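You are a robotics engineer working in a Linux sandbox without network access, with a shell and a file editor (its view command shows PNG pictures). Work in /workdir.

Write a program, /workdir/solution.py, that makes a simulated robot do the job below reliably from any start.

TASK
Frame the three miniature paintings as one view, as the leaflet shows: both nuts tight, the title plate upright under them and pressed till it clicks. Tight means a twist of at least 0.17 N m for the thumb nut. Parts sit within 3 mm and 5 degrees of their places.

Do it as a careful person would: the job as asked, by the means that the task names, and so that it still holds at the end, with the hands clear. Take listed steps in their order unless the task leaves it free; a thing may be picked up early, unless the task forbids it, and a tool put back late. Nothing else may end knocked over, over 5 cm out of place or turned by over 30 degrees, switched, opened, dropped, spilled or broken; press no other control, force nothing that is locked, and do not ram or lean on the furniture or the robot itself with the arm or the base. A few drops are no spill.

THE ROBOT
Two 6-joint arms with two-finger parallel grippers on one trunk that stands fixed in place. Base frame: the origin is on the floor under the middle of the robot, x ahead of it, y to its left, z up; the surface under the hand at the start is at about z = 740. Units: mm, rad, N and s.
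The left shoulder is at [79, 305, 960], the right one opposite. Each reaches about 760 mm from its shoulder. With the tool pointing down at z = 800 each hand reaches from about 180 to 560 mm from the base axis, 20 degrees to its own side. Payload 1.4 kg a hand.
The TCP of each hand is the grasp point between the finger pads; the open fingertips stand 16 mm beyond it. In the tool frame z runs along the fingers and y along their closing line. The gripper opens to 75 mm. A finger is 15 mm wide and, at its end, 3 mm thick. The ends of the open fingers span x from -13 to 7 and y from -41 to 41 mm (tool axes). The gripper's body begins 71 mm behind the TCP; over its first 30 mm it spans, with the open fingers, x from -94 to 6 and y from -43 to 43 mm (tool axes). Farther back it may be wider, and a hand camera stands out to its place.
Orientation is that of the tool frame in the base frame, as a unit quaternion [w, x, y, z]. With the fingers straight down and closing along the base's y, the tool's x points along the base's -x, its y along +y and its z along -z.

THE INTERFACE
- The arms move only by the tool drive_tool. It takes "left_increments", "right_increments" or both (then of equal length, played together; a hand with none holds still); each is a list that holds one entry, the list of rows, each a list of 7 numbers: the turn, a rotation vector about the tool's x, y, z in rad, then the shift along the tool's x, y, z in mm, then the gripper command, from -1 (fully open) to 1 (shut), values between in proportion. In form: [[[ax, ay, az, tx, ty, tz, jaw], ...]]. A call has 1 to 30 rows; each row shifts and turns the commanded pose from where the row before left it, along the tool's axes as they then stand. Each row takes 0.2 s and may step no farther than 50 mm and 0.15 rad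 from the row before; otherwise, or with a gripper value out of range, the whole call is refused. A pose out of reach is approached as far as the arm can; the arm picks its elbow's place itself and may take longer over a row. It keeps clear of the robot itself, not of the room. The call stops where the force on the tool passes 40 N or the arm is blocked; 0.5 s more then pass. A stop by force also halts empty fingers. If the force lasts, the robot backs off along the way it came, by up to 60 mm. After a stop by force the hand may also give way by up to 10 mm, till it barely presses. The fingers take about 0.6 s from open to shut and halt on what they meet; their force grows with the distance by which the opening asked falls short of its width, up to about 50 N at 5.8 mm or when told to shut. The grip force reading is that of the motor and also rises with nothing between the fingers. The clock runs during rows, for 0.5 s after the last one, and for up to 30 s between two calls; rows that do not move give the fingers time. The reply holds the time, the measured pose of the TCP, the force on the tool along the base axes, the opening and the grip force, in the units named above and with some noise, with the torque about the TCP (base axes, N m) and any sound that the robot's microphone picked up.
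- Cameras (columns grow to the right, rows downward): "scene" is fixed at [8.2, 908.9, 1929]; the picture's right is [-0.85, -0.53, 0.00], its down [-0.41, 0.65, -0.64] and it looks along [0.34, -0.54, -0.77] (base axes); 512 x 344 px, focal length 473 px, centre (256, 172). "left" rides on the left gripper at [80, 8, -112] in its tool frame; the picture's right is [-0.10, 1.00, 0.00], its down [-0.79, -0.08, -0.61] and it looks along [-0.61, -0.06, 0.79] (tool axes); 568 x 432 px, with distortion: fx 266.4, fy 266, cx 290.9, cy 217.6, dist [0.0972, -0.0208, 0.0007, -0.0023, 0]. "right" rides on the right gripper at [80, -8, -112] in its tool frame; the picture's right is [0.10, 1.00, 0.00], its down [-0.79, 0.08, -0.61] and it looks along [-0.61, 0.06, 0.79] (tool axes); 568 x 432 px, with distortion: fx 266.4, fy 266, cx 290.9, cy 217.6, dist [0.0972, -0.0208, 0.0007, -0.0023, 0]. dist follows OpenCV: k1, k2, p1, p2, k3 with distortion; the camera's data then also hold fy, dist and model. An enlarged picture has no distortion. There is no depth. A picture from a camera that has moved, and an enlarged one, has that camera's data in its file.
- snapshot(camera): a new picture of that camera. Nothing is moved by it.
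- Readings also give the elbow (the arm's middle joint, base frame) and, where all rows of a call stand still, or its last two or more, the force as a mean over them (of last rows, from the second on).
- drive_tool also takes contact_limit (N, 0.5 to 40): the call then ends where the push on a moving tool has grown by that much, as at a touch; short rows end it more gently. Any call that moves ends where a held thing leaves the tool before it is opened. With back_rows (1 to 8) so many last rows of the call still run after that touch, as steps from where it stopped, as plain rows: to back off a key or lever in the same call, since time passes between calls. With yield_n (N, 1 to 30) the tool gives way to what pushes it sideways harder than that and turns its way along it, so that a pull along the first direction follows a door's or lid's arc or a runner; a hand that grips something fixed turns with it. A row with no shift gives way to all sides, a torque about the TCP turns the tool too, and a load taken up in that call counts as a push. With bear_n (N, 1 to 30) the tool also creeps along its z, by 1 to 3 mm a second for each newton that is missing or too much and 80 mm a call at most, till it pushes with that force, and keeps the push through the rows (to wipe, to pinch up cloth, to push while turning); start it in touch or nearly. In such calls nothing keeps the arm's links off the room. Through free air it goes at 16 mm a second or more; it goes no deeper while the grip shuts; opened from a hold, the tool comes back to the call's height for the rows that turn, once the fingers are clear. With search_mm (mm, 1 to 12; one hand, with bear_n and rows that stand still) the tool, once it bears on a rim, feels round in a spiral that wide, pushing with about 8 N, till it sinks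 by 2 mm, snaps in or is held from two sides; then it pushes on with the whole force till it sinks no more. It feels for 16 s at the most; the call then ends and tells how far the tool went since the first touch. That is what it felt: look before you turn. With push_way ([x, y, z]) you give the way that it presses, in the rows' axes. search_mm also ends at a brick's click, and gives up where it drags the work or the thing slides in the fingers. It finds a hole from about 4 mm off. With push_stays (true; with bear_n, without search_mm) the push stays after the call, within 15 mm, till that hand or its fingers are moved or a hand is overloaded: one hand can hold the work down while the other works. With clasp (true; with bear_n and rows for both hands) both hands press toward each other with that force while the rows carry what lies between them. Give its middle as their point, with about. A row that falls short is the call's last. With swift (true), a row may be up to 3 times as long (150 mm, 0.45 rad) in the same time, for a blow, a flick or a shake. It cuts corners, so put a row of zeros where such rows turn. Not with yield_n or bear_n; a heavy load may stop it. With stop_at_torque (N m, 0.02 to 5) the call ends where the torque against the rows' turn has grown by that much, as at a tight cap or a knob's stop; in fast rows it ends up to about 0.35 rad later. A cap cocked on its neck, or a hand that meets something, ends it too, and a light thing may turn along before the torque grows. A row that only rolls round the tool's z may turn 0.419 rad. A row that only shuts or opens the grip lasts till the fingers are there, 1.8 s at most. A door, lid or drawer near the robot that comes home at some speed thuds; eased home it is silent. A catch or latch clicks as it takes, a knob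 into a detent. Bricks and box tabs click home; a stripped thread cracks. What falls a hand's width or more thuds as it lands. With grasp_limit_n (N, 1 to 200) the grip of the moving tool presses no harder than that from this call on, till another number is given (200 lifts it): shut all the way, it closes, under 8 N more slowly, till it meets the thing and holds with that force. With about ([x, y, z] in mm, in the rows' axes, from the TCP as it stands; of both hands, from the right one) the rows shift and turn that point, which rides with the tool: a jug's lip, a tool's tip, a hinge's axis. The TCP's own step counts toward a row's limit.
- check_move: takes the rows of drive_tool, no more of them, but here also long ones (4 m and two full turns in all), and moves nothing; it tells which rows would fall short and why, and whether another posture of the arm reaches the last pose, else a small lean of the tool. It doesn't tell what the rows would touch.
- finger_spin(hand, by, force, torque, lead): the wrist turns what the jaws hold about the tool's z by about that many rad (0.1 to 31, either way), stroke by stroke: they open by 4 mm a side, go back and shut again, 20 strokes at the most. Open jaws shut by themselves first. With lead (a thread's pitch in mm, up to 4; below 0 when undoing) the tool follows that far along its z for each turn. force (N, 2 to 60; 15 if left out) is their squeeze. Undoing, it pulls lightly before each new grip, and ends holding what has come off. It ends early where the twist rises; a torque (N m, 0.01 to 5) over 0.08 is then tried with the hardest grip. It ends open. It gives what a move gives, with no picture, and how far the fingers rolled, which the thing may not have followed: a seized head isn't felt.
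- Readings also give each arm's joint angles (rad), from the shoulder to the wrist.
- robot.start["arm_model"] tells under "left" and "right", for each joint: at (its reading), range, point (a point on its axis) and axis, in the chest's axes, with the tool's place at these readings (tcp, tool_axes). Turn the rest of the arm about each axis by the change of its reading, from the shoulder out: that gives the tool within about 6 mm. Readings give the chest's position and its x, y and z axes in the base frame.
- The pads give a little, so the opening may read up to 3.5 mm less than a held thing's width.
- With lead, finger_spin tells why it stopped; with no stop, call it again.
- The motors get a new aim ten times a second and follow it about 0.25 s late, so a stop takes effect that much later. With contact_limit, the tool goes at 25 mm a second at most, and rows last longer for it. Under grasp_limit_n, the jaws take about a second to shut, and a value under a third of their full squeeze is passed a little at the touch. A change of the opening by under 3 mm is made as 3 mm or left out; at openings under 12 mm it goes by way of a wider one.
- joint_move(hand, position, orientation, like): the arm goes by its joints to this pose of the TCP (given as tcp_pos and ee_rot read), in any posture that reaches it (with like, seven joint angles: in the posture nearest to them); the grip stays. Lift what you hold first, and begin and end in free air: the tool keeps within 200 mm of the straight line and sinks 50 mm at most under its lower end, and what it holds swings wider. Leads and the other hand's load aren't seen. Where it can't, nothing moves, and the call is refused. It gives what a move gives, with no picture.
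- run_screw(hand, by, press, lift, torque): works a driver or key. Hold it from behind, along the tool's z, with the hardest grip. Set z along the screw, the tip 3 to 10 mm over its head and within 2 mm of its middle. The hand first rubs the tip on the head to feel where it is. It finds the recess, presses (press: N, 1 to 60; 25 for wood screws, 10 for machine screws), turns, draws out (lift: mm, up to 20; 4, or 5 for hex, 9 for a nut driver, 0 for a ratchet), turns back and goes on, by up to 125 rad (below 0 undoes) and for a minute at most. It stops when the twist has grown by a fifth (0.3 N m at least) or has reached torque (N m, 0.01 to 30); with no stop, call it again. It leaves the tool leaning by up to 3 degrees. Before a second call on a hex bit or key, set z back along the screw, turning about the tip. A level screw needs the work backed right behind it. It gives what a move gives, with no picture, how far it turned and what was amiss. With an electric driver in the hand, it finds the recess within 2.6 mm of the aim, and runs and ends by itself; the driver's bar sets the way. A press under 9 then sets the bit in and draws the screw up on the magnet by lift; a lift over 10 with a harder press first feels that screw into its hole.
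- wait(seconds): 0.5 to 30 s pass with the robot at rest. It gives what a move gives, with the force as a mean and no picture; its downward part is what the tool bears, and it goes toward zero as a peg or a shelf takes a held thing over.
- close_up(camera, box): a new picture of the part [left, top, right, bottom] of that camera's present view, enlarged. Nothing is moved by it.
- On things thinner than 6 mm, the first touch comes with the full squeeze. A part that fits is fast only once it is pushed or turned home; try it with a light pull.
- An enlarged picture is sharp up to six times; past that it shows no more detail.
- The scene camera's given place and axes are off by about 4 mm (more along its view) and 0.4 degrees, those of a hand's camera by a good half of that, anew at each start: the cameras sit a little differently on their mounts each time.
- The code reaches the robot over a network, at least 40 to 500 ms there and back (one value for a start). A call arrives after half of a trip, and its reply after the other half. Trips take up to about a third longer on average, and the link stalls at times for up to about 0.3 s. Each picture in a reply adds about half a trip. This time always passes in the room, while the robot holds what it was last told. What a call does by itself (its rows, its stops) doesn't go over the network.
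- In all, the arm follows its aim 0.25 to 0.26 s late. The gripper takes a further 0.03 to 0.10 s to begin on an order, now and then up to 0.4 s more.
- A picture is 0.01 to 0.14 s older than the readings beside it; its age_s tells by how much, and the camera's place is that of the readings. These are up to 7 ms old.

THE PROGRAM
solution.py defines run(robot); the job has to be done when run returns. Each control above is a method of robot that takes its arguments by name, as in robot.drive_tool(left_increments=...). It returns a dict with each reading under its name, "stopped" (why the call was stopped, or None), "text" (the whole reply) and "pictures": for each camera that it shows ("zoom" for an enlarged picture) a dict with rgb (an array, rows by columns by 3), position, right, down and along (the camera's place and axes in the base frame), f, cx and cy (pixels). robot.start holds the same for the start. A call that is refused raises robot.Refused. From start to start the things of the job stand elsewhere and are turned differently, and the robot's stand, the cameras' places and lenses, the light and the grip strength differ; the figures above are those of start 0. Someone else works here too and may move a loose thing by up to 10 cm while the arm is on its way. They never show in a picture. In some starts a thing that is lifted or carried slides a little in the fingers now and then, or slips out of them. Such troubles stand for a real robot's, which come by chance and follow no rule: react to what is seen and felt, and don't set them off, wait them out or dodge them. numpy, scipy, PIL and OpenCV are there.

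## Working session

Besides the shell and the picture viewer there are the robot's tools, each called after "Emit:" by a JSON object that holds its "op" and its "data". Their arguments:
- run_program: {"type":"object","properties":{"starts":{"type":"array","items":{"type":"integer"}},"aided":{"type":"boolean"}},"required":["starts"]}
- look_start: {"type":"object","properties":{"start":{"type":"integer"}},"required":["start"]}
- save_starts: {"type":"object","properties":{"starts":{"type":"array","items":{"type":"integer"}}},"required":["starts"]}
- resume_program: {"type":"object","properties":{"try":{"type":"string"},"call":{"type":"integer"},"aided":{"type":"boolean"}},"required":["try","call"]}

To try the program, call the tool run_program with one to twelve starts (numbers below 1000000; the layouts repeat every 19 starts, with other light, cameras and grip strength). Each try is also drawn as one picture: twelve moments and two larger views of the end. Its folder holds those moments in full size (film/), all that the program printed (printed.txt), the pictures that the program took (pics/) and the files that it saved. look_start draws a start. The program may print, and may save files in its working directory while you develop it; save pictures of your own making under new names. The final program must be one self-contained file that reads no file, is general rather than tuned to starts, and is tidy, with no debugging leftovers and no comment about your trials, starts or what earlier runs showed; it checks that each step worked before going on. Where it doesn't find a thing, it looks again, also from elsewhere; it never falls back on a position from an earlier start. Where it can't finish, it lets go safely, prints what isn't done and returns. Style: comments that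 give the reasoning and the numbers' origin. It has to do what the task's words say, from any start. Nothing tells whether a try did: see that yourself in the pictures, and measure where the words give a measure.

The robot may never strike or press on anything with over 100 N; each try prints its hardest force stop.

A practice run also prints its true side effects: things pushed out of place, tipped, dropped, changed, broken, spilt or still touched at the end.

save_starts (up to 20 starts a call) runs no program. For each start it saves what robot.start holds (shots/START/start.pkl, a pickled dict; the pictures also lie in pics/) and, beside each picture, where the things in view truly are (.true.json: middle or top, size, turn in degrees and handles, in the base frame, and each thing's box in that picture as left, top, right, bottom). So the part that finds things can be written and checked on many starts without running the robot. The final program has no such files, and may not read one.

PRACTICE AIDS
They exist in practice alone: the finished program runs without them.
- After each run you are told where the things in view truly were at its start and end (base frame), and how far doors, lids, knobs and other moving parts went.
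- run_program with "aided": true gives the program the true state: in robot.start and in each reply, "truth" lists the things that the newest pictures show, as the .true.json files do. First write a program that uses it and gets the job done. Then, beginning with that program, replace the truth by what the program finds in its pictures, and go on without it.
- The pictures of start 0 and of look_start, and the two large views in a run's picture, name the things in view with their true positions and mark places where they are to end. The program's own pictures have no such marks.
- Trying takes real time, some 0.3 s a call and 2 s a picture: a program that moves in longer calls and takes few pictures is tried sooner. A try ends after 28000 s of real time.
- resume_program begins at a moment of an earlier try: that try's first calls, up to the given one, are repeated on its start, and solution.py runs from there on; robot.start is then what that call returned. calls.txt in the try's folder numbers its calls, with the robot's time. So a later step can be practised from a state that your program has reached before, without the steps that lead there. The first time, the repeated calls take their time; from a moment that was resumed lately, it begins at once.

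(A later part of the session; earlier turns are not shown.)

```bash
cd /workdir; cat src/j_job.py
```

```text
# ---------------------------------------------------------------------------------------------
# The job.

CARRY = STUD_TOP + 14  # the height of a load's underside on its way: over the studs, and no more
IN_HAND = np.array([3, 3, 0.8, 0.02, 0.03, 0.12])  # how far a load may be off in the pads' plane, across it, and in turn
# The twist to be read on a tight nut: 0.17 N m is asked, friction reads as 0.1, and the reading scatters by 0.06.
TIGHT = 0.4


class Job(Bench):

    # ----- finding a thing again

    def seek(self, thing, around):
        """Looks for a thing that is not where it was thought: near a place first, then all over."""
        arms = sorted(self.arms, key=lambda arm: length(arm.base[:2, 3] - around[:2]))
        points = np.stack(grid(*[c + np.arange(-120, 121, 40) for c in around[:2]], [10]), -1)
        views = []
        for arm, rolls in (arms[0], (0, -45, 45)), (arms[0], (-90, -45)), (arms[0], (45, 90)):
            pose = vantage(arm, points, self.obstacles(), rolls)
            if pose is not None:
                self.travel(arm, pose, 75)
                views.append(arm.snapshot())
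                self.find([thing], views, around[:2], (330, 330))
                if thing.pose is not None:
                    return
        for arm in arms:
            views += self.sweep(arm, SURVEY)
            self.find([thing], views)
            if thing.pose is not None:
                return
        raise Setback('the %s was not found' % thing.name)

    def approach(self, arm, thing, grasp, opening):
        """Hovers over a thing and takes its pose anew. False if it is no longer there."""
        lowest = apply(thing.pose @ grasp, hand_points(opening)[0])[:, 2].min()
        height = apply(thing.pose, thing.shape.corners)[:, 2].max() + 22 - lowest
        self.travel(arm, arm.within_reach(shift(z=height) @ thing.pose @ grasp), opening)
        fit, view = self.look(arm, thing, 9)
        if fit.score < 0.3:
            around, thing.pose = apply(thing.pose, (0, 0, 0)), None
            self.seek(thing, around)
            return False
        thing.pose = fit.pose
        if uprightness([view], thing, fit.pose) < -0.1:
            thing.pose = fit.pose @ HALF_TURN
            return False
        return True

    # ----- moving a thing over the table

    def drag(self, thing):
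        move = plan_drag(self.arms, thing, self.obstacles(thing))
        arm, way = move.arm, None if move.arm is None else (move.to - thing.pose)[:3, 3]
        if arm is None:
            raise Setback('the %s is out of reach' % thing.name)
        say('DRAG', thing.name, arm.name, '%.1f' % move.cost, way)  #dev
        if not self.approach(arm, thing, move.grasp, 0):
            return
        hook = thing.pose @ move.grasp
        arm.arrive(shift(z=14) @ hook, (2, 4), tries=3)
        # The arm gives 6 mm to the newton out there. A shallow hook needs 3 N to hold, a deep one less.
        depth = apply(thing.pose, thing.shape.high)[2] - apply(hook, hand_points(0)[0])[:, 2].min()
        hook = shift(z=-np.clip(26 - 1.5 * depth, 10, 22)) @ hook
        arm.glide(hook, shift(*(way + 8 * unit(way))) @ hook, speed=8)
        arm.glide(shift(z=70) @ arm.target, speed=25)
        around, thing.pose = thing.pose[:3, 3] + way, None
        self.seek(thing, around)

    def holds(self, arm):
        """The pads give, so the opening reads up to 3.5 mm less than the width between them."""
        return arm.load is not None and arm.jaw < 1 and -5 < arm.opening - arm.load[0].grip.width < 4

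    def pick(self, move, thing):
        arm = move.arm
        if not self.approach(arm, thing, move.grasp, thing.grip.open):
            return False
        pose = thing.pose @ move.grasp
        arm.arrive(shift(z=thing.shape.high[2]) @ pose, (1.8, 2), tries=3)
        arm.glide(pose, speed=6)
        aside, up = arm.miss(pose, [PAD[:3, 3]])
        height = 1.0 if thing.grip is PLATE_GRIP else 1.6  # the plate is but 4 mm thick
        if abs(up[0]) > height or aside > 3:
            arm.arrive(pose, (2.5, height))
        arm.grip(0, grasp_limit_n=200)
        # The fingers centre the thing and square it; along and up, it sits as the hand came to rest.
        off = apply(inv(thing.pose) @ arm.pose @ PAD, (0, 0, 0)) - apply(move.grasp @ PAD, (0, 0, 0))
        arm.taken = shift(off[0], 0, off[2]) @ move.grasp
        arm.load, thing.last_pose = (thing, arm.taken), thing.pose
        say('gripped', thing.name, arm.opening, off)  #dev
        if not self.holds(arm):
            arm.load = None
            thing.failures.append((arm, pose))
            raise Setback('the fingers missed the %s' % thing.name)
        if thing.shape is PLATE_ON_REST:
            thing.shape, self.rest = PLATE, thing.pose
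        arm.glide(shift(z=25) @ pose, arm.within_reach(shift(z=max(CARRY - thing.pose[2, 3], 30)) @ pose), speed=20)
        return True

    def carry(self, arm, pose):
        if self.holds(arm):
            self.travel(arm, arm.within_reach(pose @ arm.load[1]))
        if not self.holds(arm):
            raise Setback('the %s slipped out' % arm.load[0].name)

    def release(self, arm, rise):
        thing, grasp = arm.load
        thing.pose, arm.load = arm.pose @ inv(grasp), None
        arm.grip(thing.grip.open)
        arm.glide(shift(z=20) @ arm.pose, arm.within_reach(shift(z=rise) @ arm.pose), speed=15)

    def set_down(self, arm, pose):
        thing, grasp = arm.load
        self.carry(arm, shift(z=45) @ pose)
        arm.arrive(shift(z=10) @ pose @ grasp, (3, 3), tries=2)
        arm.glide(shift(z=-4) @ pose @ grasp, speed=5)
        arm.relax()
        self.release(arm, 45)
        thing.pose = pose

    # ----- putting a thing in its place

    def sight(self, arm):
        """A picture whose camera is placed by the frame as far as it is built."""
        view, placed = arm.snapshot(), [t for t in self.things.values() if t.placed]
        if arm.load:
            arm.load[0].pose = arm.pose @ inv(arm.load[1])
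        frame = Shape(BOARD.solids + [Solid(apply(t.pose, s.points), s.paint) for t in placed for s in t.shape.solids])
        fit = refine([view], frame, HERE, [2.5] * 3 + [0.01] * 3, self.bodies(*placed)[1:], arm.pose, reaches=(9, 6, 4, 3), gap=5)
        show_fit(fit, 'board')  #dev
        say('board %.2f %d' % (fit.score, fit.support), pp(inv(arm.pose) @ fit.pose @ arm.pose))  #dev
        if fit.score > 0.3 and fit.support > 25:
            arm.learn(view, fit, arm.pose)
            view.pose = inv(fit.pose) @ view.pose
        view.tool = view.pose @ inv(arm.camera_in_tool())
        return view

    def inspect(self, arm):
        """Sees how the load lies in the fingers."""
        thing, grasp = arm.load
        spots = apply(inv(grasp), skin(thing.shape))
        spots = spots[length(spots) < 100]
        view = arm.close_up(apply(arm.pose, np.vstack([spots + 6, spots - 6])))
        tool, others = arm.pose, self.bodies(thing)
        pivot = tool @ PAD @ turn(0, np.pi / 2)
        fit = Fit(None)
        for slack, loose, guess in (4, thing.grip.play, arm.taken), (4, 3, grasp), (4, 3, squared(arm.taken)), (14, 3, grasp):
            other = fit_near(view, thing.shape, tool @ inv(guess), others, slack, IN_HAND * loose, pivot)
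            fit = other if other.support > 1.1 * fit.support else fit
            if fit.score > 0.55 and abs(arm.taken[2, 1]) < 0.05:
                break
        show_fit(fit, 'held ' + thing.name)  #dev
        say('held %.2f %d' % (fit.score, fit.support), slack, loose, fit.pose is not None and pp(arm.taken @ inv(tool) @ fit.pose))  #dev
        if fit.score < 0.25:
            raise Setback('the %s was not seen in the fingers' % thing.name)
        arm.load = thing, inv(fit.pose) @ tool

    def measure(self, arm, goal):
        """Returns the pose, as the arm reckons it, at which the tool would have the load at its goal."""
        self.inspect(arm)
        view = self.sight(arm)
        say('to goal', pp(inv(goal) @ view.tool @ inv(arm.load[1])))  #dev
        return arm.pose @ inv(view.tool) @ goal @ arm.load[1]

    @staticmethod
    def guides(arm):
        """The points of the load that meet its guides, in the tool's frame."""
        return apply(inv(arm.load[1]), [(x, 0, 0) for x in arm.load[0].grip.guides])

    def line_up(self, arm, goal):
        """Brings the load to just over what guides it. Returns the tool's pose for the seat."""
        over = shift(z=arm.load[0].grip.entry + 3)
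        for look in range(4):
            seat = self.measure(arm, goal)
            aside, up = arm.miss(over @ seat, self.guides(arm))
            if look and aside < 0.7 + 0.25 * look and abs(up).max() < 3:
                break
            arm.arrive(over @ seat, (0.9, 1.8), self.guides(arm), 3)
        return seat

    def lower(self, arm, goal):
        """Lowers the load onto its guides and down to its seat. True if it got there."""
        thing = arm.load[0]
        entry, spare = thing.grip.entry, thing.grip.spare
        for x, y in (0, 0), (0, 0), (1.5, 0), (-1.5, 0), (0, 1.5), (0, -1.5):
            seat = self.line_up(arm, shift(x, y) @ goal)
            for level in np.linspace(entry - 6, 0, int(entry / 10) + 2 - (entry < 8)):
                arm.glide(shift(z=level) @ seat, speed=3)
                up = arm.miss(seat, self.guides(arm))[1]
                say('level', level, apply(arm.pose, self.guides(arm)) - apply(seat, self.guides(arm)), force(arm))  #dev
                for force_n, sway in (3, 2), (5, 4):
                    if up.max() > level + spare + 2:
                        arm.push(shift(z=arm.miss(seat, [PAD[:3, 3]])[1][0]) @ seat, force_n, sway=sway)
                        up = arm.miss(seat, self.guides(arm))[1]
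                        say('pushed', apply(arm.pose, self.guides(arm)) - apply(seat, self.guides(arm)), force(arm))  #dev
                if up.max() > level + spare + 3:
                    break
            else:
                arm.push(seat, 3)
            if not self.holds(arm):
                raise Setback('the %s slipped out' % thing.name)
            arm.relax()
            up = arm.miss(self.measure(arm, goal), self.guides(arm))[1]
            say('heights', up)  #dev
            if up.max() < spare + min(entry - 3.3, 5):
                return True
            arm.glide(shift(z=entry + 6) @ seat, speed=8)
        return False

    def seated(self, arm, thing, goal):
        """Looks whether a thing that was let go lies in its place."""
        thing.pose = goal
        view = self.sight(arm)
        fit = fit_near(view, thing.shape, goal, self.bodies(thing), 3, [2, 2, 4, 0.06, 0.06, 0.03])
        show_fit(fit, 'seated ' + thing.name)  #dev
        say('SEATED', thing.name, '%.2f %d' % (fit.score, fit.support), pp(inv(goal) @ fit.pose))  #dev
        if fit.score > 0.3:  # one picture tells little of depth, so only what is off across the line of sight counts
            there, due = (apply(inv(view.pose) @ T, fit.outlines[0].points) for T in (fit.pose, goal))
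            say('off sight %.1f' % length(np.cross(there - due, unit(due))).max())  #dev
            if length(np.cross(there - due, unit(due))).max() < 2.6:
                return True
        thing.pose = fit.pose
        return False

    def fetch(self, thing):
        """Gets a thing into a hand that can put it in, over its place. Returns the move."""
        for _ in range(10):
            if thing.pose is None:
                self.seek(thing, thing.last_pose[:3, 3])
            thing.pose = levelled(thing.pose)
            move = plan(self.arms, thing, self.obstacles(thing))
            say('PLAN', thing.name, move.arm and (move.arm.name, move.final, '%.1f' % move.cost, pp(move.grasp), pp(move.to)))  #dev
            if move.arm is None:
                self.drag(thing)
            elif self.pick(move, thing):
                if move.final:
                    self.carry(move.arm, shift(z=max(thing.grip.entry + 14, CARRY - 12 - move.to[2, 3])) @ move.to)
                    return move
                self.set_down(move.arm, move.to)
        raise Setback('the %s could not be brought within reach' % thing.name)

    def put_in(self, thing):
        move = self.fetch(thing)
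        if not self.lower(move.arm, move.to):
            raise Setback('the %s would not go on' % thing.name)
        self.release(move.arm, 40)
        if not self.seated(move.arm, thing, move.to):
            raise Setback('the %s does not lie right' % thing.name)
        thing.placed = True
        return move

    # ----- the nuts

    @staticmethod
    def twist_on(arm):
        """The clockwise twist on the hand (N m): the mean of the reading and of the roll joint's wind-up."""
        wound = (arm.q - inverse(inv(arm.foot) @ arm.aim)[0])[5] * STIFFNESS[5]
        return (arm.reply[arm.name + '_moment'][2] + wound) / 2

    def tighten(self, arm, axis, grasp, angle, limit):
        """Turns on in steps of 3 degrees, each some 0.05 N m. Returns the greatest twist."""
        arm.grip(0, grasp_limit_n=200)
        twists = [0.0]
        for angle in np.arange(angle + 3 * DEG, limit, 3 * DEG)[:12]:
            arm.steer(axis @ turn(2, -angle) @ grasp)
            twists.append(self.twist_on(arm))
            if twists[-1] > TIGHT or (len(twists) > 4 and twists[-1] < TIGHT / 2):
                break
        say('tighten', np.array(twists), arm.opening)  #dev
        return max(twists)

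    def stroke(self, arm, nut, axis, grasp, span):
        """Turns the nut in the fingers clockwise. True once it is tight."""
        angles = np.linspace(0, span, int(span / 0.25) + 2)[1:]
        stopped = arm.steer(axis @ turn(2, -angles) @ grasp, swift=True, stop_at_torque=0.12)
        angle = wrap(-heading(inv(axis) @ arm.pose @ inv(grasp)) - span / 2) + span / 2
        say('stroke %.0f %.2f' % (angle / DEG, self.twist_on(arm)), arm.opening, stopped, nut_truth())  #dev
        if not 20 < arm.opening < 27:
            raise Setback('the fingers came off the nut')
        nut.turned += angle
        return (stopped or self.twist_on(arm) > TIGHT / 2) and self.tighten(arm, axis, grasp, angle, span + 4 * DEG) > TIGHT

    def run_down(self, arm, nut):
        """Screws a nut on its stud down, stroke by stroke, until it is tight."""
        _, grasp, start, span = strokes(arm, nut, self.obstacles(nut))[0]
        over, first = shift(z=22), start @ grasp
        while nut.turned < 2 * np.pi * (THREAD / PITCH + 4):
            # The hand goes back above the nut: it wanders by 5 mm on the way, and could catch on the rail.
            arm.grip(nut.grip.open)
            angle = wrap(-heading(inv(start) @ arm.pose @ inv(grasp)) - span / 2) + span / 2
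            back = over @ start @ turn(2, -np.linspace(angle, 0, int(abs(angle) / 0.33) + 2)) @ grasp
            arm.steer(np.concatenate([back[:1], back, shift(z=np.array([22, 14, 8, 4, 0])) @ first]), swift=True)
            aside, up = arm.miss(first, [PAD[:3, 3]])
            say('back', apply(arm.pose, PAD[:3, 3]) - apply(first, PAD[:3, 3]))  #dev
            if aside > 2.5 or abs(up[0]) > 2.5:
                arm.arrive(first, (2, 2))
            arm.grip(0, grasp_limit_n=35)
            if self.stroke(arm, nut, shift(z=-2) @ start, grasp, span):
                return
        raise Setback('the %s does not get tight' % nut.name)

    def start_thread(self, nut):
        """Sets a nut on its stud and gives it a first turn before letting go."""
        move = self.fetch(nut)
        arm = move.arm
        if not self.lower(arm, move.to):
            raise Setback('the %s would not go on' % nut.name)
        span = min(strokes(arm, nut, self.obstacles(nut)), key=lambda way: abs(way[1][2, 0] - move.grasp[2, 0]))[3]
        arm.grip(0, grasp_limit_n=35)
        nut.pose, nut.turned, arm.load = nut.goal, 0.0, None
        self.stroke(arm, nut, shift(z=-5) @ move.to, inv(move.to) @ arm.pose, span)
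        return arm

    def screw_on(self, nut):
        if nut.turned is None:
            arm = self.start_thread(nut)
        else:
            arm = min(self.arms, key=lambda a: (strokes(a, nut, self.obstacles(nut)) + [[np.inf]])[0][0])
            _, grasp, start, _ = strokes(arm, nut, self.obstacles(nut))[0]
            self.travel(arm, shift(z=25) @ start @ grasp, nut.grip.open)
            self.sight(arm)
        self.run_down(arm, nut)
        say('turns', nut.turned / 2 / np.pi, nut_truth())  #dev
        arm.relax()
        arm.grip(nut.grip.open)
        arm.glide(shift(z=20) @ arm.pose, arm.within_reach(shift(z=40) @ arm.pose), speed=15)
        if not self.seated(arm, nut, nut.goal):
            raise Setback('the %s does not lie right' % nut.name)
        nut.placed = True

    # ----- the plate

    def press(self, plate):
        """Presses the plate home with the shut fingertips, harder each time, till it is heard to snap."""
        G, cost = grasps(plate, True)
        tips = np.array([(x, 0, 16) for x in FINGER[0][1:3]])
        ends = apply(G, tips)
        # A leaning hand touches with one corner of its tips; that goes on the plate's middle.
        share = np.clip(0.5 + (ends[:, 0, 2] - ends[:, 1, 2]) / 3, 0, 1)[:, None]
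        points = tips[0] + share * (tips[1] - tips[0])
        tools = plate.goal @ shift(*(21.3 * UP - ends[:, 0] - share * (ends[:, 1] - ends[:, 0])).T) @ G
        costs = np.array([cost + ease(arm, tools, 0, self.obstacles(plate)) for arm in self.arms])
        side, k = np.unravel_index(costs.argmin(), costs.shape)
        arm, tool, point = self.arms[side], tools[k], points[k]
        self.travel(arm, arm.within_reach(shift(z=25) @ tool), 0)
        self.sight(arm)
        arm.arrive(shift(z=5) @ tool, (1.2, 2), [point])
        arm.glide(shift(z=-3) @ tool, speed=3)
        snapped = False
        for force_n in 5, 10, 14, 18, 22, 26, 30:
            aside, up = arm.miss(tool, [point])
            if aside > 5 or arm.push(shift(z=up[0]) @ tool, force_n, point):
                break
            say('press', force_n, apply(arm.pose, point) - apply(tool, point), force(arm), truth_of('title'))  #dev
            if snapped:  # one more, in case only one pin went home
                break
            snapped = bool(re.search('heard.*(snap|click)', arm.reply['text']))
        arm.relax()
        arm.glide(shift(z=20) @ arm.pose, arm.within_reach(shift(z=45) @ arm.pose), speed=15)
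        arm.grip(plate.grip.open + 20)
        plate.placed = self.seated(arm, plate, plate.goal)
        if not (snapped and plate.placed):
            raise Setback('the plate did not click in')

    def fit_plate(self, plate):
        if not plate.placed:
            self.put_in(plate)
        self.press(plate)

    # ----- the whole

    def pair_off(self, kind):
        """Of two like parts, the one lying more to the left goes to the left."""
        left, right = self.things['left ' + kind], self.things['right ' + kind]
        if left.pose is not None and right.pose is not None and left.pose[0, 3] > right.pose[0, 3]:
            left.pose, right.pose = right.pose, left.pose

    def recover(self):
        """Leaves both hands empty and above everything."""
        for arm in self.arms:
            thing = arm.load and arm.load[0]
            if self.holds(arm):
                arm.glide(arm.within_reach(shift(z=max(CARRY - (arm.pose @ inv(arm.load[1]))[2, 3], 5)) @ arm.pose))
                self.set_down(arm, thing.last_pose)
            elif not arm.parked:
                if thing:
                    thing.pose, thing.last_pose, arm.load = None, arm.pose, None
                arm.relax()
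                arm.grip(min(arm.opening + 12, 75))
                arm.glide(arm.within_reach(shift(z=max(CARRY + 20 - arm.pose[2, 3], 5)) @ arm.pose))

    def persist(self, step, *things):
        """Does a step, with new tries after a setback."""
        for tries_left in range(5)[::-1]:
            try:
                return step(*things)
            except Setback as setback:
                say('SETBACK', setback)  #dev
                save_state(self, 'setback')  #dev
                print('Setback: %s.' % setback)
                if not tries_left:
                    raise
                self.recover()

    def steps(self):
        """The leaflet's steps, in its order."""
        names = 'yellow painting', 'blue painting', 'green painting', 'plain rail', 'marked rail', 'left rail', 'right rail'
        return [(self.put_in, name) for name in names] + [(self.screw_on, 'left nut'), (self.screw_on, 'right nut'), (self.fit_plate, 'plate')]
```

```bash
cd /workdir; cat src/a_math.py src/b_kin.py src/d_shapes.py src/e_arm.py
```

```text
import itertools
import re
from collections import namedtuple

import cv2
import numpy as np
from scipy.spatial import ConvexHull
from scipy.spatial.transform import Rotation

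# Units are mm, rad, N and s. Poses are 4x4 matrices; most helpers take stacks of them too.

DEG = np.pi / 180
UP = np.array([0.0, 0.0, 1.0])
DOWN = np.diag([-1.0, 1.0, -1.0, 1.0])  # the tool pointing down and closing along y


def shift(x=0.0, y=0.0, z=0.0):
    x, y, z = np.broadcast_arrays(x, y, z)
    T = np.tile(np.eye(4), x.shape + (1, 1))
    T[..., 0, 3], T[..., 1, 3], T[..., 2, 3] = x, y, z
    return T


def turn(axis, angle):
    """Rotation about axis 0 (x), 1 (y) or 2 (z)."""
    angle = np.asarray(angle, float)
    T = np.tile(np.eye(4), angle.shape + (1, 1))
    i, j = (axis + 1) % 3, (axis + 2) % 3
    T[..., i, i] = T[..., j, j] = np.cos(angle)
    T[..., j, i] = np.sin(angle)
    T[..., i, j] = -np.sin(angle)
    return T


def inv(T):
    out = np.array(T, float)
    out[..., :3, :3] = np.swapaxes(T[..., :3, :3], -1, -2)
    out[..., :3, 3] = -np.einsum('...ji,...j->...i', T[..., :3, :3], T[..., :3, 3])
    return out


def apply(T, points):
    """Points (n, 3) moved by a pose, or by each of a stack of poses; or one point (3,)."""
    points = np.asarray(points, float)
    if points.ndim == 1:
        return T[..., :3, :3] @ points + T[..., :3, 3]
    return points @ np.swapaxes(T[..., :3, :3], -1, -2) + T[..., None, :3, 3]


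def twist(d):
    """The pose of six numbers: a shift and a rotation vector."""
    d = np.asarray(d, float)
    T = shift(d[..., 0], d[..., 1], d[..., 2])
    T[..., :3, :3] = Rotation.from_rotvec(d[..., 3:]).as_matrix()
    return T


def untwist(T):
    return np.concatenate([T[..., :3, 3], Rotation.from_matrix(T[..., :3, :3]).as_rotvec()], -1)


def length(v):
    return np.linalg.norm(v, axis=-1)


def unit(v):
    return v / (length(v)[..., None] + 1e-12)


def wrap(angle):
    return (angle + np.pi) % (2 * np.pi) - np.pi


def heading(T):
    return np.arctan2(T[..., 1, 0], T[..., 0, 0])


def tilt(T):
    return np.arccos(np.clip(T[..., 2, 2], -1, 1))


def levelled(T):
    """A pose that is nearly flat on the table, laid quite flat on it."""
    return shift(T[0, 3], T[1, 3]) @ turn(2, heading(T)) if T[2, 3] < 4 and tilt(T) < 0.06 else T


def grid(*axes):
    """All combinations of the axes' values, as one flat array for each axis."""
    return [a.ravel() for a in np.meshgrid(*axes, indexing='ij')]
# ---------------------------------------------------------------------------------------------
# The arm's geometry. Link lengths and joint ranges are those of robot.start['arm_model'].
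# Joints: base turn, shoulder, elbow, wrist pitch, wrist swing, roll.

UPPER_ARM = 264.0
FOREARM, FOREARM_BEND = np.hypot(245.0, 60.0), np.arctan2(60.0, 245.0)
STRETCH = UPPER_ARM + FOREARM
JOINT_AXES = (2, 1, 1, 1, 0, 2)
JOINT_LOW = np.array([-2.5, -1.53, 0.04, -1.53, -1.53, -2.055])
JOINT_HIGH = np.array([2.5, 2.05, 3.05, 1.53, 1.53, 2.055])
LINKS = [np.eye(4), shift(20), shift(z=UPPER_ARM) @ turn(1, -np.pi / 2),
         shift(245, 0, 60) @ turn(1, -np.pi / 2), shift(z=-74), np.eye(4)]
FLANGE = shift(-44, 0, -166.3) @ DOWN
STIFFNESS = np.array([80, 80, 80, 10, 10, 10])  # N m to the rad, from how far the joints trail under load
# Rough link masses (joint, centre, kg) of such an arm; they only give the sag its pattern.
MASSES = [(1, (0, 0, 132), 1.47), (2, (122, 0, 55), 0.98), (3, (0, 0, -55), 0.47),
          (4, (0, 0, -30), 0.4), (5, (-10, 0, -80), 0.8)]


def joint_frames(q):
    frames, T = [], np.eye(4)
    for j in range(6):
        T = T @ LINKS[j] @ turn(JOINT_AXES[j], q[..., j])
        frames.append(T)
    return frames


def forward(q):
    """The tool's pose from the foot of the arm."""
    return joint_frames(q)[-1] @ FLANGE


def inverse(T):
    """Joint angles for tool poses from the foot of the arm, and the stretch left (mm)."""
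    R = T[..., :3, :3]
    wrist = T[..., :3, 3] - 44 * R[..., 0] - 166.3 * R[..., 2]
    base = np.arctan2(wrist[..., 1], wrist[..., 0])
    local = turn(2, -base) @ T
    swing = np.arcsin(np.clip(local[..., 1, 2], -1, 1))
    pitch = np.arctan2(local[..., 0, 2], -local[..., 2, 2])
    roll = heading(turn(0, -swing) @ turn(1, pitch) @ local @ DOWN)
    out = length(wrist[..., :2]) - 20 - 74 * np.sin(pitch)
    up = wrist[..., 2] + 74 * np.cos(pitch)
    far = np.hypot(out, up)
    d = np.clip(far, 20, STRETCH - 1e-6)
    rise = np.arccos((UPPER_ARM ** 2 + d * d - FOREARM ** 2) / (2 * UPPER_ARM * d))
    bend = np.arccos((UPPER_ARM ** 2 + FOREARM ** 2 - d * d) / (2 * UPPER_ARM * FOREARM))
    shoulder = np.pi / 2 - np.arctan2(up, out) - rise
    elbow = np.pi - bend + FOREARM_BEND
    q = np.stack([base, shoulder, elbow, np.pi - pitch - shoulder - elbow, swing, roll], -1)
    return q, STRETCH - far


def force_torques(q, point, force):
    """The joint torques (N m) with which a point of the tool exerts a force."""
    place = apply(forward(q), point)
    return np.array([np.cross(T[:3, axis], place - T[:3, 3]) @ force for T, axis in zip(joint_frames(q), JOINT_AXES)]) / 1000


def weight_torques(q):
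    """The torque (N m) that the arm's own weight puts on each joint."""
    frames, torques = joint_frames(q), np.zeros(q.shape)
    for link, centre, mass in MASSES:
        place = apply(frames[link], centre)
        for j in range(1, link + 1):
            lever, axis = place - frames[j][..., :3, 3], frames[j][..., :3, JOINT_AXES[j]]
            torques[..., j] += 9.81e-3 * mass * (lever[..., 0] * axis[..., 1] - lever[..., 1] * axis[..., 0])
    return torques
# ---------------------------------------------------------------------------------------------
# The things, as measured in close pictures. Each has its origin in the middle of its underside.

# The board's x runs from the left painting to the right one, its y from the title to the sky.
BOARD_TOP, SEAT = 14.0, 14.8  # the board's edge, and the level at which parts lie on it
STUD_X, STUD_TOP, DOWEL_Y, DOWEL_TOP = 140.0, 47.6, 54.0, 37.0
BLOCK_X, BLOCK_TOP = 76.0, 22.3


def board_shape():
    solids = [box(0, 0, (341.7, 169.9), 0, 5.7, 'wood', 0.5), box(0, 0, (302, 130), 5.7, BOARD_TOP, 'card')]
    solids += [box(k * BLOCK_X, 0, (49.2, 29.2), BOARD_TOP, BLOCK_TOP, 'wood', 1.5) for k in (-1, 0, 1)]
    for i in (-1, 1):
        solids.append(peg(i * STUD_X, 0, 5.4, BOARD_TOP, STUD_TOP, 'brass', (1, 2)))
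        for j in (-1, 1):
            solids += [peg(i * STUD_X, j * DOWEL_Y, 7.6, BOARD_TOP, DOWEL_TOP, 'wood', (1.1, 2.5)),
                       box(i * 159.3, j * 58.2, (15.6, 46), 5.7, 12.3, 'wood', 0.5),
                       box(i * 136.3, j * 73.3, (30, 15.6), 5.7, 12.3, 'wood', 0.5),
                       peg(i * 159, j * 73, 6, 12.3, 12.8, 'steel')]
    return Shape(solids, [block((-171, -85, 0), (171, 85, BOARD_TOP))] +
                 [block(s.points.min(0), s.points.max(0)) for s in solids if s.points[:, 2].max() > BOARD_TOP])


BOARD = board_shape()

RAIL_WIDTH, RAIL_HEIGHT, LAP = 22.0, 20.0, 10.0


def hole(x, width, z):
    return peg(x, 0, width, z - 0.5, z + 0.05, 'hole')


def long_rail(marked):
    solids = [box(0, 0, (302, RAIL_WIDTH), 0, LAP, 'rail'), box(0, 0, (258, RAIL_WIDTH), LAP, RAIL_HEIGHT, 'rail')]
    solids += [hole(i * STUD_X, 9, LAP) for i in (-1, 1)]
    if marked:
        solids += [box(0, 0, (24, 15), 19.5, RAIL_HEIGHT + 0.1, 'white')] + [hole(x, 5, RAIL_HEIGHT) for x in (-17, 17)]
    return Shape(solids)


PLAIN_RAIL, MARKED_RAIL = long_rail(False), long_rail(True)
SHORT_RAIL = Shape([box(0, 0, (130, RAIL_WIDTH), LAP, RAIL_HEIGHT, 'rail'), box(0, 0, (86, RAIL_WIDTH), 0, LAP, 'rail'),
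                    hole(0, 6.8, RAIL_HEIGHT)] + [hole(j * DOWEL_Y, 9, RAIL_HEIGHT) for j in (-1, 1)])
# The green painting's sky has the table's hue, so only brightness marks its edges.
PAINTINGS = {paint: Shape([box(0, 0, (70, 50), 0, 16, paint)] + [box(0, 18, (70, 14), 15.9, 16.05, 'sky')] * (paint == 'green'))
             for paint in ('yellow', 'blue', 'green')}
NUT = Shape([peg(0, 0, 23.3, 3.4, 13.95, 'brass', (0.7, 1.6), 24), peg(0, 0, 21.9, 13, 14, 'mirror', sides=24),
             peg(0, 0, 12, 0, 3.4, 'brass'), hole(0, 6.7, 14)])
THREAD, PITCH = 6.0, 1.0  # a nut drops onto its stud until it is this far from the rail
# The plate shares its rest's frame, so that its pins end 10 mm over its origin.
REST = Shape([box(0, 0, (70, 40), 0, 4.3, 'wood', 0.5), box(0, 0, (54, 10.8), 4.3, 16, 'wood', 0.5)])
PLATE = Shape([box(0, 0, (47.9, 14.8), 16, 20, 'brass')] + [peg(x, 0, 4, 10, 16, 'brass') for x in (-17, 17)])
PLATE_ON_REST = Shape(REST.solids + PLATE.solids[:1])
# The thick strokes of the plate's lettering, THE BAY: x and y of both ends.
TITLE = [(-15.2, -2.5, -15.2, 2.5), (-17, 2.5, -13.4, 2.5), (-11, -2.5, -11, 2.5), (-7.2, -2.5, -7.2, 2.5),
         (-4.5, -2.5, -4.5, 2.5), (2.8, -2.5, 2.8, 2.5), (5.6, 2, 6, -2), (10, 2.2, 12, -2.5),
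         (13.3, 2.5, 15, -0.3), (15, -0.3, 15, -2.5)]
# The leaflet stands like a tent; its origin is in the middle of its front foot.
LEAFLET = Shape([Solid([(i * 211.5, y, z) for i in (-1, 1) for y, z in ((0, 0), (0, 2), (149, 262), (200, 0))], 'card')],
                [(turn(0, -30 * DEG) @ shift(0, 85, 151), np.array([215, 88, 154]))])
# The shelf that carries the arms, in the base frame, with the 30 mm around it that the robot keeps free.
SHELF = Shape([box(-45, 0, (420, 900), 822, 925, 'steel')] + [box(59, y, (130, 130), 905, 1010, 'steel') for y in (-305, 305)])

# A finger's sections from its tip back, in the tool's frame: z, x from, x to, y from, y to
# (y from the pad's face outward).
FINGER = [(16, -4.7, 7.2, 0, 2.85), (-6, -29.9, 7, 1.75, 6.9), (-45, -66.1, 7, 4.6, 33.2), (-64, -92, 7, 4.6, 33.2)]


def finger_hulls(opening):
    """Three hulls for each finger, the two tips first."""
    return [np.array([(x, side * (opening / 2 + y), z) for z, back, front, inner, outer in FINGER[k:k + 2]
                      for x in (back, front) for y in (inner, outer)])
            for k in range(len(FINGER) - 1) for side in (-1, 1)]


GRIPPER_BODY = np.array(list(itertools.product((-94, 7), (-66, 66), (-59, -112))), float)
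# ---------------------------------------------------------------------------------------------
# An arm, with a model of how its readings differ from the truth. The world frame is the
# board's: its origin on the table under the board's middle, x to the right, y away from the robot.

TABLE_HEIGHT = 740.0
OFFSETS, SAG, FOOT, MOUNT = slice(0, 6), slice(6, 12), slice(12, 18), slice(18, 24)
# Expected size of the errors. The joints' zero points are off, most at the wrist; joints sag
# (rad per N m); the foot's place is free, as the board defines the frame; the camera sits off.
ERROR_MEAN = np.r_[np.zeros(6), np.array([0, 0.03, 0.03, 0.3, 0.55, 0]) * DEG, np.zeros(12)]
ERROR_SPREAD = np.r_[np.array([0.3, 0.8, 0.8, 3, 3, 3]) * DEG, np.array([1e-3, 0.06, 0.06, 0.25, 0.3, 1e-3]) * DEG,
                     50, 50, 25, 0.3 * DEG, 0.9 * DEG, 5 * DEG, 2.4, 2.4, 2.4, [0.25 * DEG] * 3]
UNEXPLAINED = np.diag([0.5] * 3 + [0.12 * DEG] * 3) ** 2  # what such a model leaves over, at the tool


class Arm:
    def __init__(self, robot, name):
        self.robot, self.name = robot, name
        start = robot.start
        model = start['arm_model'][name]
        chest = np.array(start['chest position']).round()
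        self.foot = shift(*(chest + np.r_[model['point'][0][:2], model['point'][1][2]]))
        self.stand = turn(2, np.pi / 2) @ shift(-500, 0, -TABLE_HEIGHT) @ self.foot  # until the board is found
        self.outward = np.sign(self.foot[1, 3])
        self.take(start)
        self.aim = self.foot @ forward(self.q)  # the commanded pose, from which the rows count
        self.jaw = 75.0
        self.bias = np.zeros(6)  # what the joints are told beyond their aim, against friction and sag
        self.load = None  # the thing in the fingers and the grasp, as last seen
        self.taken = None  # the grasp as it was at first
        self.mount = inv(self.aim) @ View(start['pictures'][name]).pose
        self.errors = ERROR_MEAN.copy()
        self.prior_mean, self.prior_info = ERROR_MEAN.copy(), np.diag(ERROR_SPREAD ** -2)
        self.sightings = []
        self.lens = self.view(start['pictures'][name])  # the plain view, with the open fingers masked
        self.parked = False

    # ----- readings and the error model

    def take(self, reply):
        a, s = reply[self.name + '_joint angles'], -self.outward
        self.q = np.array([s * a[0], a[1], a[3], a[4], s * (np.pi / 2 - a[5]), -s * a[6]])
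        self.opening = reply[self.name + '_opening']
        self.reply = reply

    def tool_at(self, q, errors=None):
        e = self.errors if errors is None else errors
        return self.stand @ twist(e[FOOT]) @ forward(q + e[OFFSETS] + e[SAG] * weight_torques(q))

    def camera_in_tool(self, errors=None):
        return twist((self.errors if errors is None else errors)[MOUNT]) @ self.mount

    @property
    def pose(self):
        return self.tool_at(self.q)

    @property
    def base(self):
        return self.stand @ twist(self.errors[FOOT])

    def joints(self, T):
        """The readings at which the tool is truly at T, or as near as the joints allow."""
        true = inverse(inv(self.base) @ T)[0]
        q = true - self.errors[OFFSETS] - self.errors[SAG] * weight_torques(true)
        q[..., 2] = np.maximum(q[..., 2], FOREARM_BEND + 0.03)  # a straight elbow is singular
        return np.clip(q, JOINT_LOW, JOINT_HIGH)

    def room(self, T):
        """How far poses are from the arm's limits: mm of stretch, a degree of a joint counting as 2."""
        q, stretch = inverse(inv(self.base) @ T)
        margin = np.minimum(*[np.minimum(v - JOINT_LOW, JOINT_HIGH - v) for v in (q, q - self.errors[OFFSETS])])
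        return np.minimum(stretch, 2 * margin.min(-1) / DEG)

    def learn(self, view, fit, pivot):
        """Takes in a fit of the board, which truly lies at the origin, and refits the model."""
        info = np.linalg.inv(np.linalg.inv(fit.info + 1e-4 * np.eye(6)) + UNEXPLAINED)
        self.sightings.append((view.q, inv(fit.pose) @ view.pose, inv(view.pose) @ pivot, np.linalg.cholesky(info)))
        q, cameras, pivots, roots = (np.array(v) for v in zip(*self.sightings))

        def misfit(e):
            off = untwist(inv(cameras @ pivots) @ self.tool_at(q, e) @ self.camera_in_tool(e) @ pivots)
            return np.einsum('nij,ni->nj', roots, off)

        for turn_number in range(4):
            r = misfit(self.errors)
            J = np.stack([misfit(self.errors + d) - r for d in np.diag(ERROR_SPREAD * 1e-4)], -1) / (ERROR_SPREAD * 1e-4)
            # From the second round on, a sighting that disagrees with the rest counts for little.
            trust = 1 / (1 + (turn_number > 0) * (r * r).sum(1) / 30)
            self.errors = self.errors - np.linalg.solve(
                np.einsum('n,nia,nib->ab', trust, J, J) + self.prior_info,
                np.einsum('n,nia,ni->a', trust, J, r) + self.prior_info @ (self.errors - self.prior_mean))
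        self.misfit = length(misfit(self.errors))

    def fit_fingers(self, view):
        """Measures how the camera sits on the gripper from where the open fingers show."""
        fingers, tool = Shape([Solid(h, 'finger') for h in finger_hulls(view.opening)[:4]]), self.tool_at(view.q)
        fits = [refine([view], fingers, tool, ERROR_SPREAD[MOUNT], start=guess, reaches=(10, 6, 4, 3))
                for guess in search(view, fingers, tool, planar(9, 0.5), keep=2, blur=3)]
        fit = max(fits, key=lambda f: f.score, default=Fit(tool))
        show_fit(fit, 'fingers')  #dev
        if fit.score < 0.25:
            return False
        self.errors[MOUNT] = self.prior_mean[MOUNT] = untwist(inv(fit.pose) @ tool)
        known = np.linalg.inv(fit.info + self.prior_info[MOUNT, MOUNT]) + np.diag([0.4] * 3 + [0] * 3) ** 2
        self.prior_info[MOUNT, MOUNT] = np.linalg.inv(known)
        return True

    # ----- pictures

    def place(self, view):
        view.pose = self.tool_at(view.q) @ self.camera_in_tool()
        return view

    def view(self, picture, masked=True):
        view = View(picture)
        self.q = view.q = inverse(inv(self.foot) @ view.pose @ inv(self.mount))[0]
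        view.arm, view.opening = self, self.opening
        if masked:
            to_camera = inv(self.camera_in_tool())
            view.hide([apply(to_camera, h) for h in finger_hulls(self.opening) + [GRIPPER_BODY]], 2 + view.f / 90)
        note_view(view)  #dev
        return self.place(view)

    def snapshot(self):
        return self.view(self.robot.snapshot(camera=self.name)['pictures'][self.name])

    def close_up(self, points, most=4.0, masked=True):
        """An enlarged picture of the part of the view that holds these points."""
        size = np.array([self.lens.width, self.lens.height], float)
        uv = np.clip(self.lens.pixels(apply(inv(self.pose @ self.camera_in_tool()), points)), 0, size)
        half = size / 2 * np.clip(((np.ptp(uv, axis=0) + 24) / size).max(), 1 / most, 0.8)
        middle = np.clip((uv.min(0) + uv.max(0)) / 2, half, size - half)
        reply = self.robot.close_up(camera=self.name, box=np.r_[middle - half, middle + half].tolist())
        return self.view(reply['pictures']['zoom'], masked)

    # ----- motion

    def send(self, aims, jaws=None, **options):
        """Drives through commanded poses, one to a row. Returns why it stopped early, or None."""
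        jaws = np.full(len(aims), self.jaw) if jaws is None else jaws
        self.parked = False
        aims = np.concatenate([[self.aim], aims])
        steps = untwist(inv(aims[:-1]) @ aims[1:])
        size = np.maximum(length(steps[:, :3]) / 49, length(steps[:, 3:]) / 0.147)  # in a row's limits
        counts = (size / (3 if options.get('swift') else 1) + 1).astype(int)
        aims = np.concatenate([a @ twist(np.arange(1, n + 1)[:, None] / n * step) for a, step, n in zip(aims, steps, counts)])
        jaws = np.repeat(jaws, counts)
        for i in range(0, len(aims), 30):
            part = aims[i:i + 30]
            steps = untwist(inv(np.concatenate([[self.aim], part[:-1]])) @ part)
            rows = np.c_[steps[:, 3:], steps[:, :3], 1 - np.clip(jaws[i:i + 30], 0, 75) / 37.5]
            self.take(self.robot.drive_tool(**{self.name + '_increments': [rows.tolist()]}, **options))
            self.aim, self.jaw = part[-1], jaws[i:i + 30][-1]
            note_call(self, rows, options)  #dev
            short = re.search(r'out of reach.*short by ([\d.]+) mm', self.reply['text'])
            trouble = self.reply['stopped'] or (short and float(short[1]) > 4 and short[0])
            if trouble:  # the next rows then count from where the arm got to
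                self.aim, self.bias = self.foot @ forward(self.q), np.zeros(6)
                return trouble
        return None

    def follow(self, path, speed=40.0, jaw=None, rest=0, **options):
        """Drives through a list of joint readings, `speed` mm a row at most, easing in and out."""
        path = np.vstack([inverse(inv(self.foot) @ self.aim)[0], path])
        path = np.vstack([np.linspace(a, b, int(abs(b - a).max() / 0.03) + 1, endpoint=False)
                          for a, b in zip(path, path[1:])] + [path[-1]])
        poses = forward(path)
        steps = untwist(inv(poses[:-1]) @ poses[1:])
        # 350 mm to the radian keeps a row's turn under the limit of 0.15 rad at any speed used.
        way = np.r_[0, np.cumsum(np.maximum(length(steps[:, :3]), 350 * length(steps[:, 3:])) + 1e-9)]
        count = int(way[-1] / speed + 0.999) + 2 * (way[-1] > speed)
        pace = np.minimum(np.minimum(np.arange(count) + 1, count - np.arange(count)), 3) if count else np.ones(1)
        marks = np.r_[np.cumsum(pace) / pace.sum() * way[-1], [way[-1]] * rest]
        aims = self.foot @ forward(np.stack([np.interp(marks, way, v) for v in path.T], -1))
        return self.send(aims, None if jaw is None else np.full(len(aims), float(jaw)), **options)

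    @property
    def target(self):
        """The true pose that the arm was last sent to."""
        return self.tool_at(inverse(inv(self.foot) @ self.aim)[0] - self.bias)

    def within_reach(self, T):
        """Poses that are too far out, drawn in toward the arm's foot."""
        for _ in range(2):
            short = np.maximum(3 - inverse(inv(self.base) @ T)[1], 0)
            way = unit((self.base[:3, 3] - T[..., :3, 3]) * [1, 1, 0]) * short[..., None]
            T = shift(way[..., 0], way[..., 1]) @ T
        return T

    def glide(self, *poses, speed=12.0, **options):
        """Moves in straight lines through true poses."""
        path = [a @ twist(np.linspace(0, 1, 9)[1:, None] * untwist(inv(a) @ b)) for a, b in zip((self.target,) + poses, poses)]
        return self.follow(self.joints(np.concatenate(path)) + self.bias, speed, **options)

    def steer(self, poses, **options):
        """Drives through true poses, one to a row."""
        return self.send(self.foot @ forward(self.joints(poses.reshape(-1, 4, 4)) + self.bias), **options)

    def miss(self, T, points):
        """How far points of the tool are from where they are at T: the most sideways, and each in height."""
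        off = apply(self.pose, points) - apply(T, points)
        return length(off[:, :2]).max(), off[:, 2]

    def miss_by(self, change):
        return length((forward(self.q + change) - forward(self.q))[:3, 3])

    def arrive(self, T, within, points=((0, 0, 10),), tries=4):
        """Comes down to T until these points of the tool are within so much, sideways and in height.
        Joints stick and then jump, so small nudges do not work. Coming down anew each time, they
        trail alike each time, and a further descent has none of them to turn round."""
        for attempt in range(tries):
            if self.glide(shift(z=10) @ T, T, speed=5):
                return False
            aside, up = self.miss(T, points)
            say('arrive', (apply(self.pose, points) - apply(T, points)).mean(0), '%.1f' % aside)  #dev
            if aside < within[0] and abs(up.mean()) < within[1]:
                return True
            if attempt + 1 < tries:
                self.bias = self.bias + (0.7 if attempt else 1) * (self.joints(T) - self.q)
                self.bias /= max(abs(self.bias).max() / (6 * DEG), self.miss_by(self.bias) / 14, 1)  # in case it is blocked
        return False

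    def push(self, T, force, point=(0, 0, 10), sway=0.0):
        """Pushes straight down with a point of a tool that is held up at T, swaying by so many mm.
        Merely aiming lower would push outward, too, by half as much and more, and that jams."""
        q, angle = self.joints(T), np.arange(12) * np.pi / 3
        lean = force_torques(q, point, self.base[:3, :3].T @ -UP * force) / STIFFNESS
        circle = shift(sway * np.cos(angle), sway * np.sin(angle)) @ T @ turn(2, sway / 250 * np.cos(angle * 1.5))
        path = np.vstack([q + lean / 2] + [self.joints(circle) + lean] * (sway > 0) + [q + lean] * 2)
        return self.send(self.foot @ forward(path + self.bias))

    def relax(self):
        """Stops pushing, so that the hand stays where it is when it lets go."""
        self.follow([self.q + self.bias / 2])

    def grip(self, opening, **options):
        """Opens or shuts the fingers; a row that does only this lasts until they are there."""
        self.send(self.aim[None], np.array([float(opening)]), **options)
```

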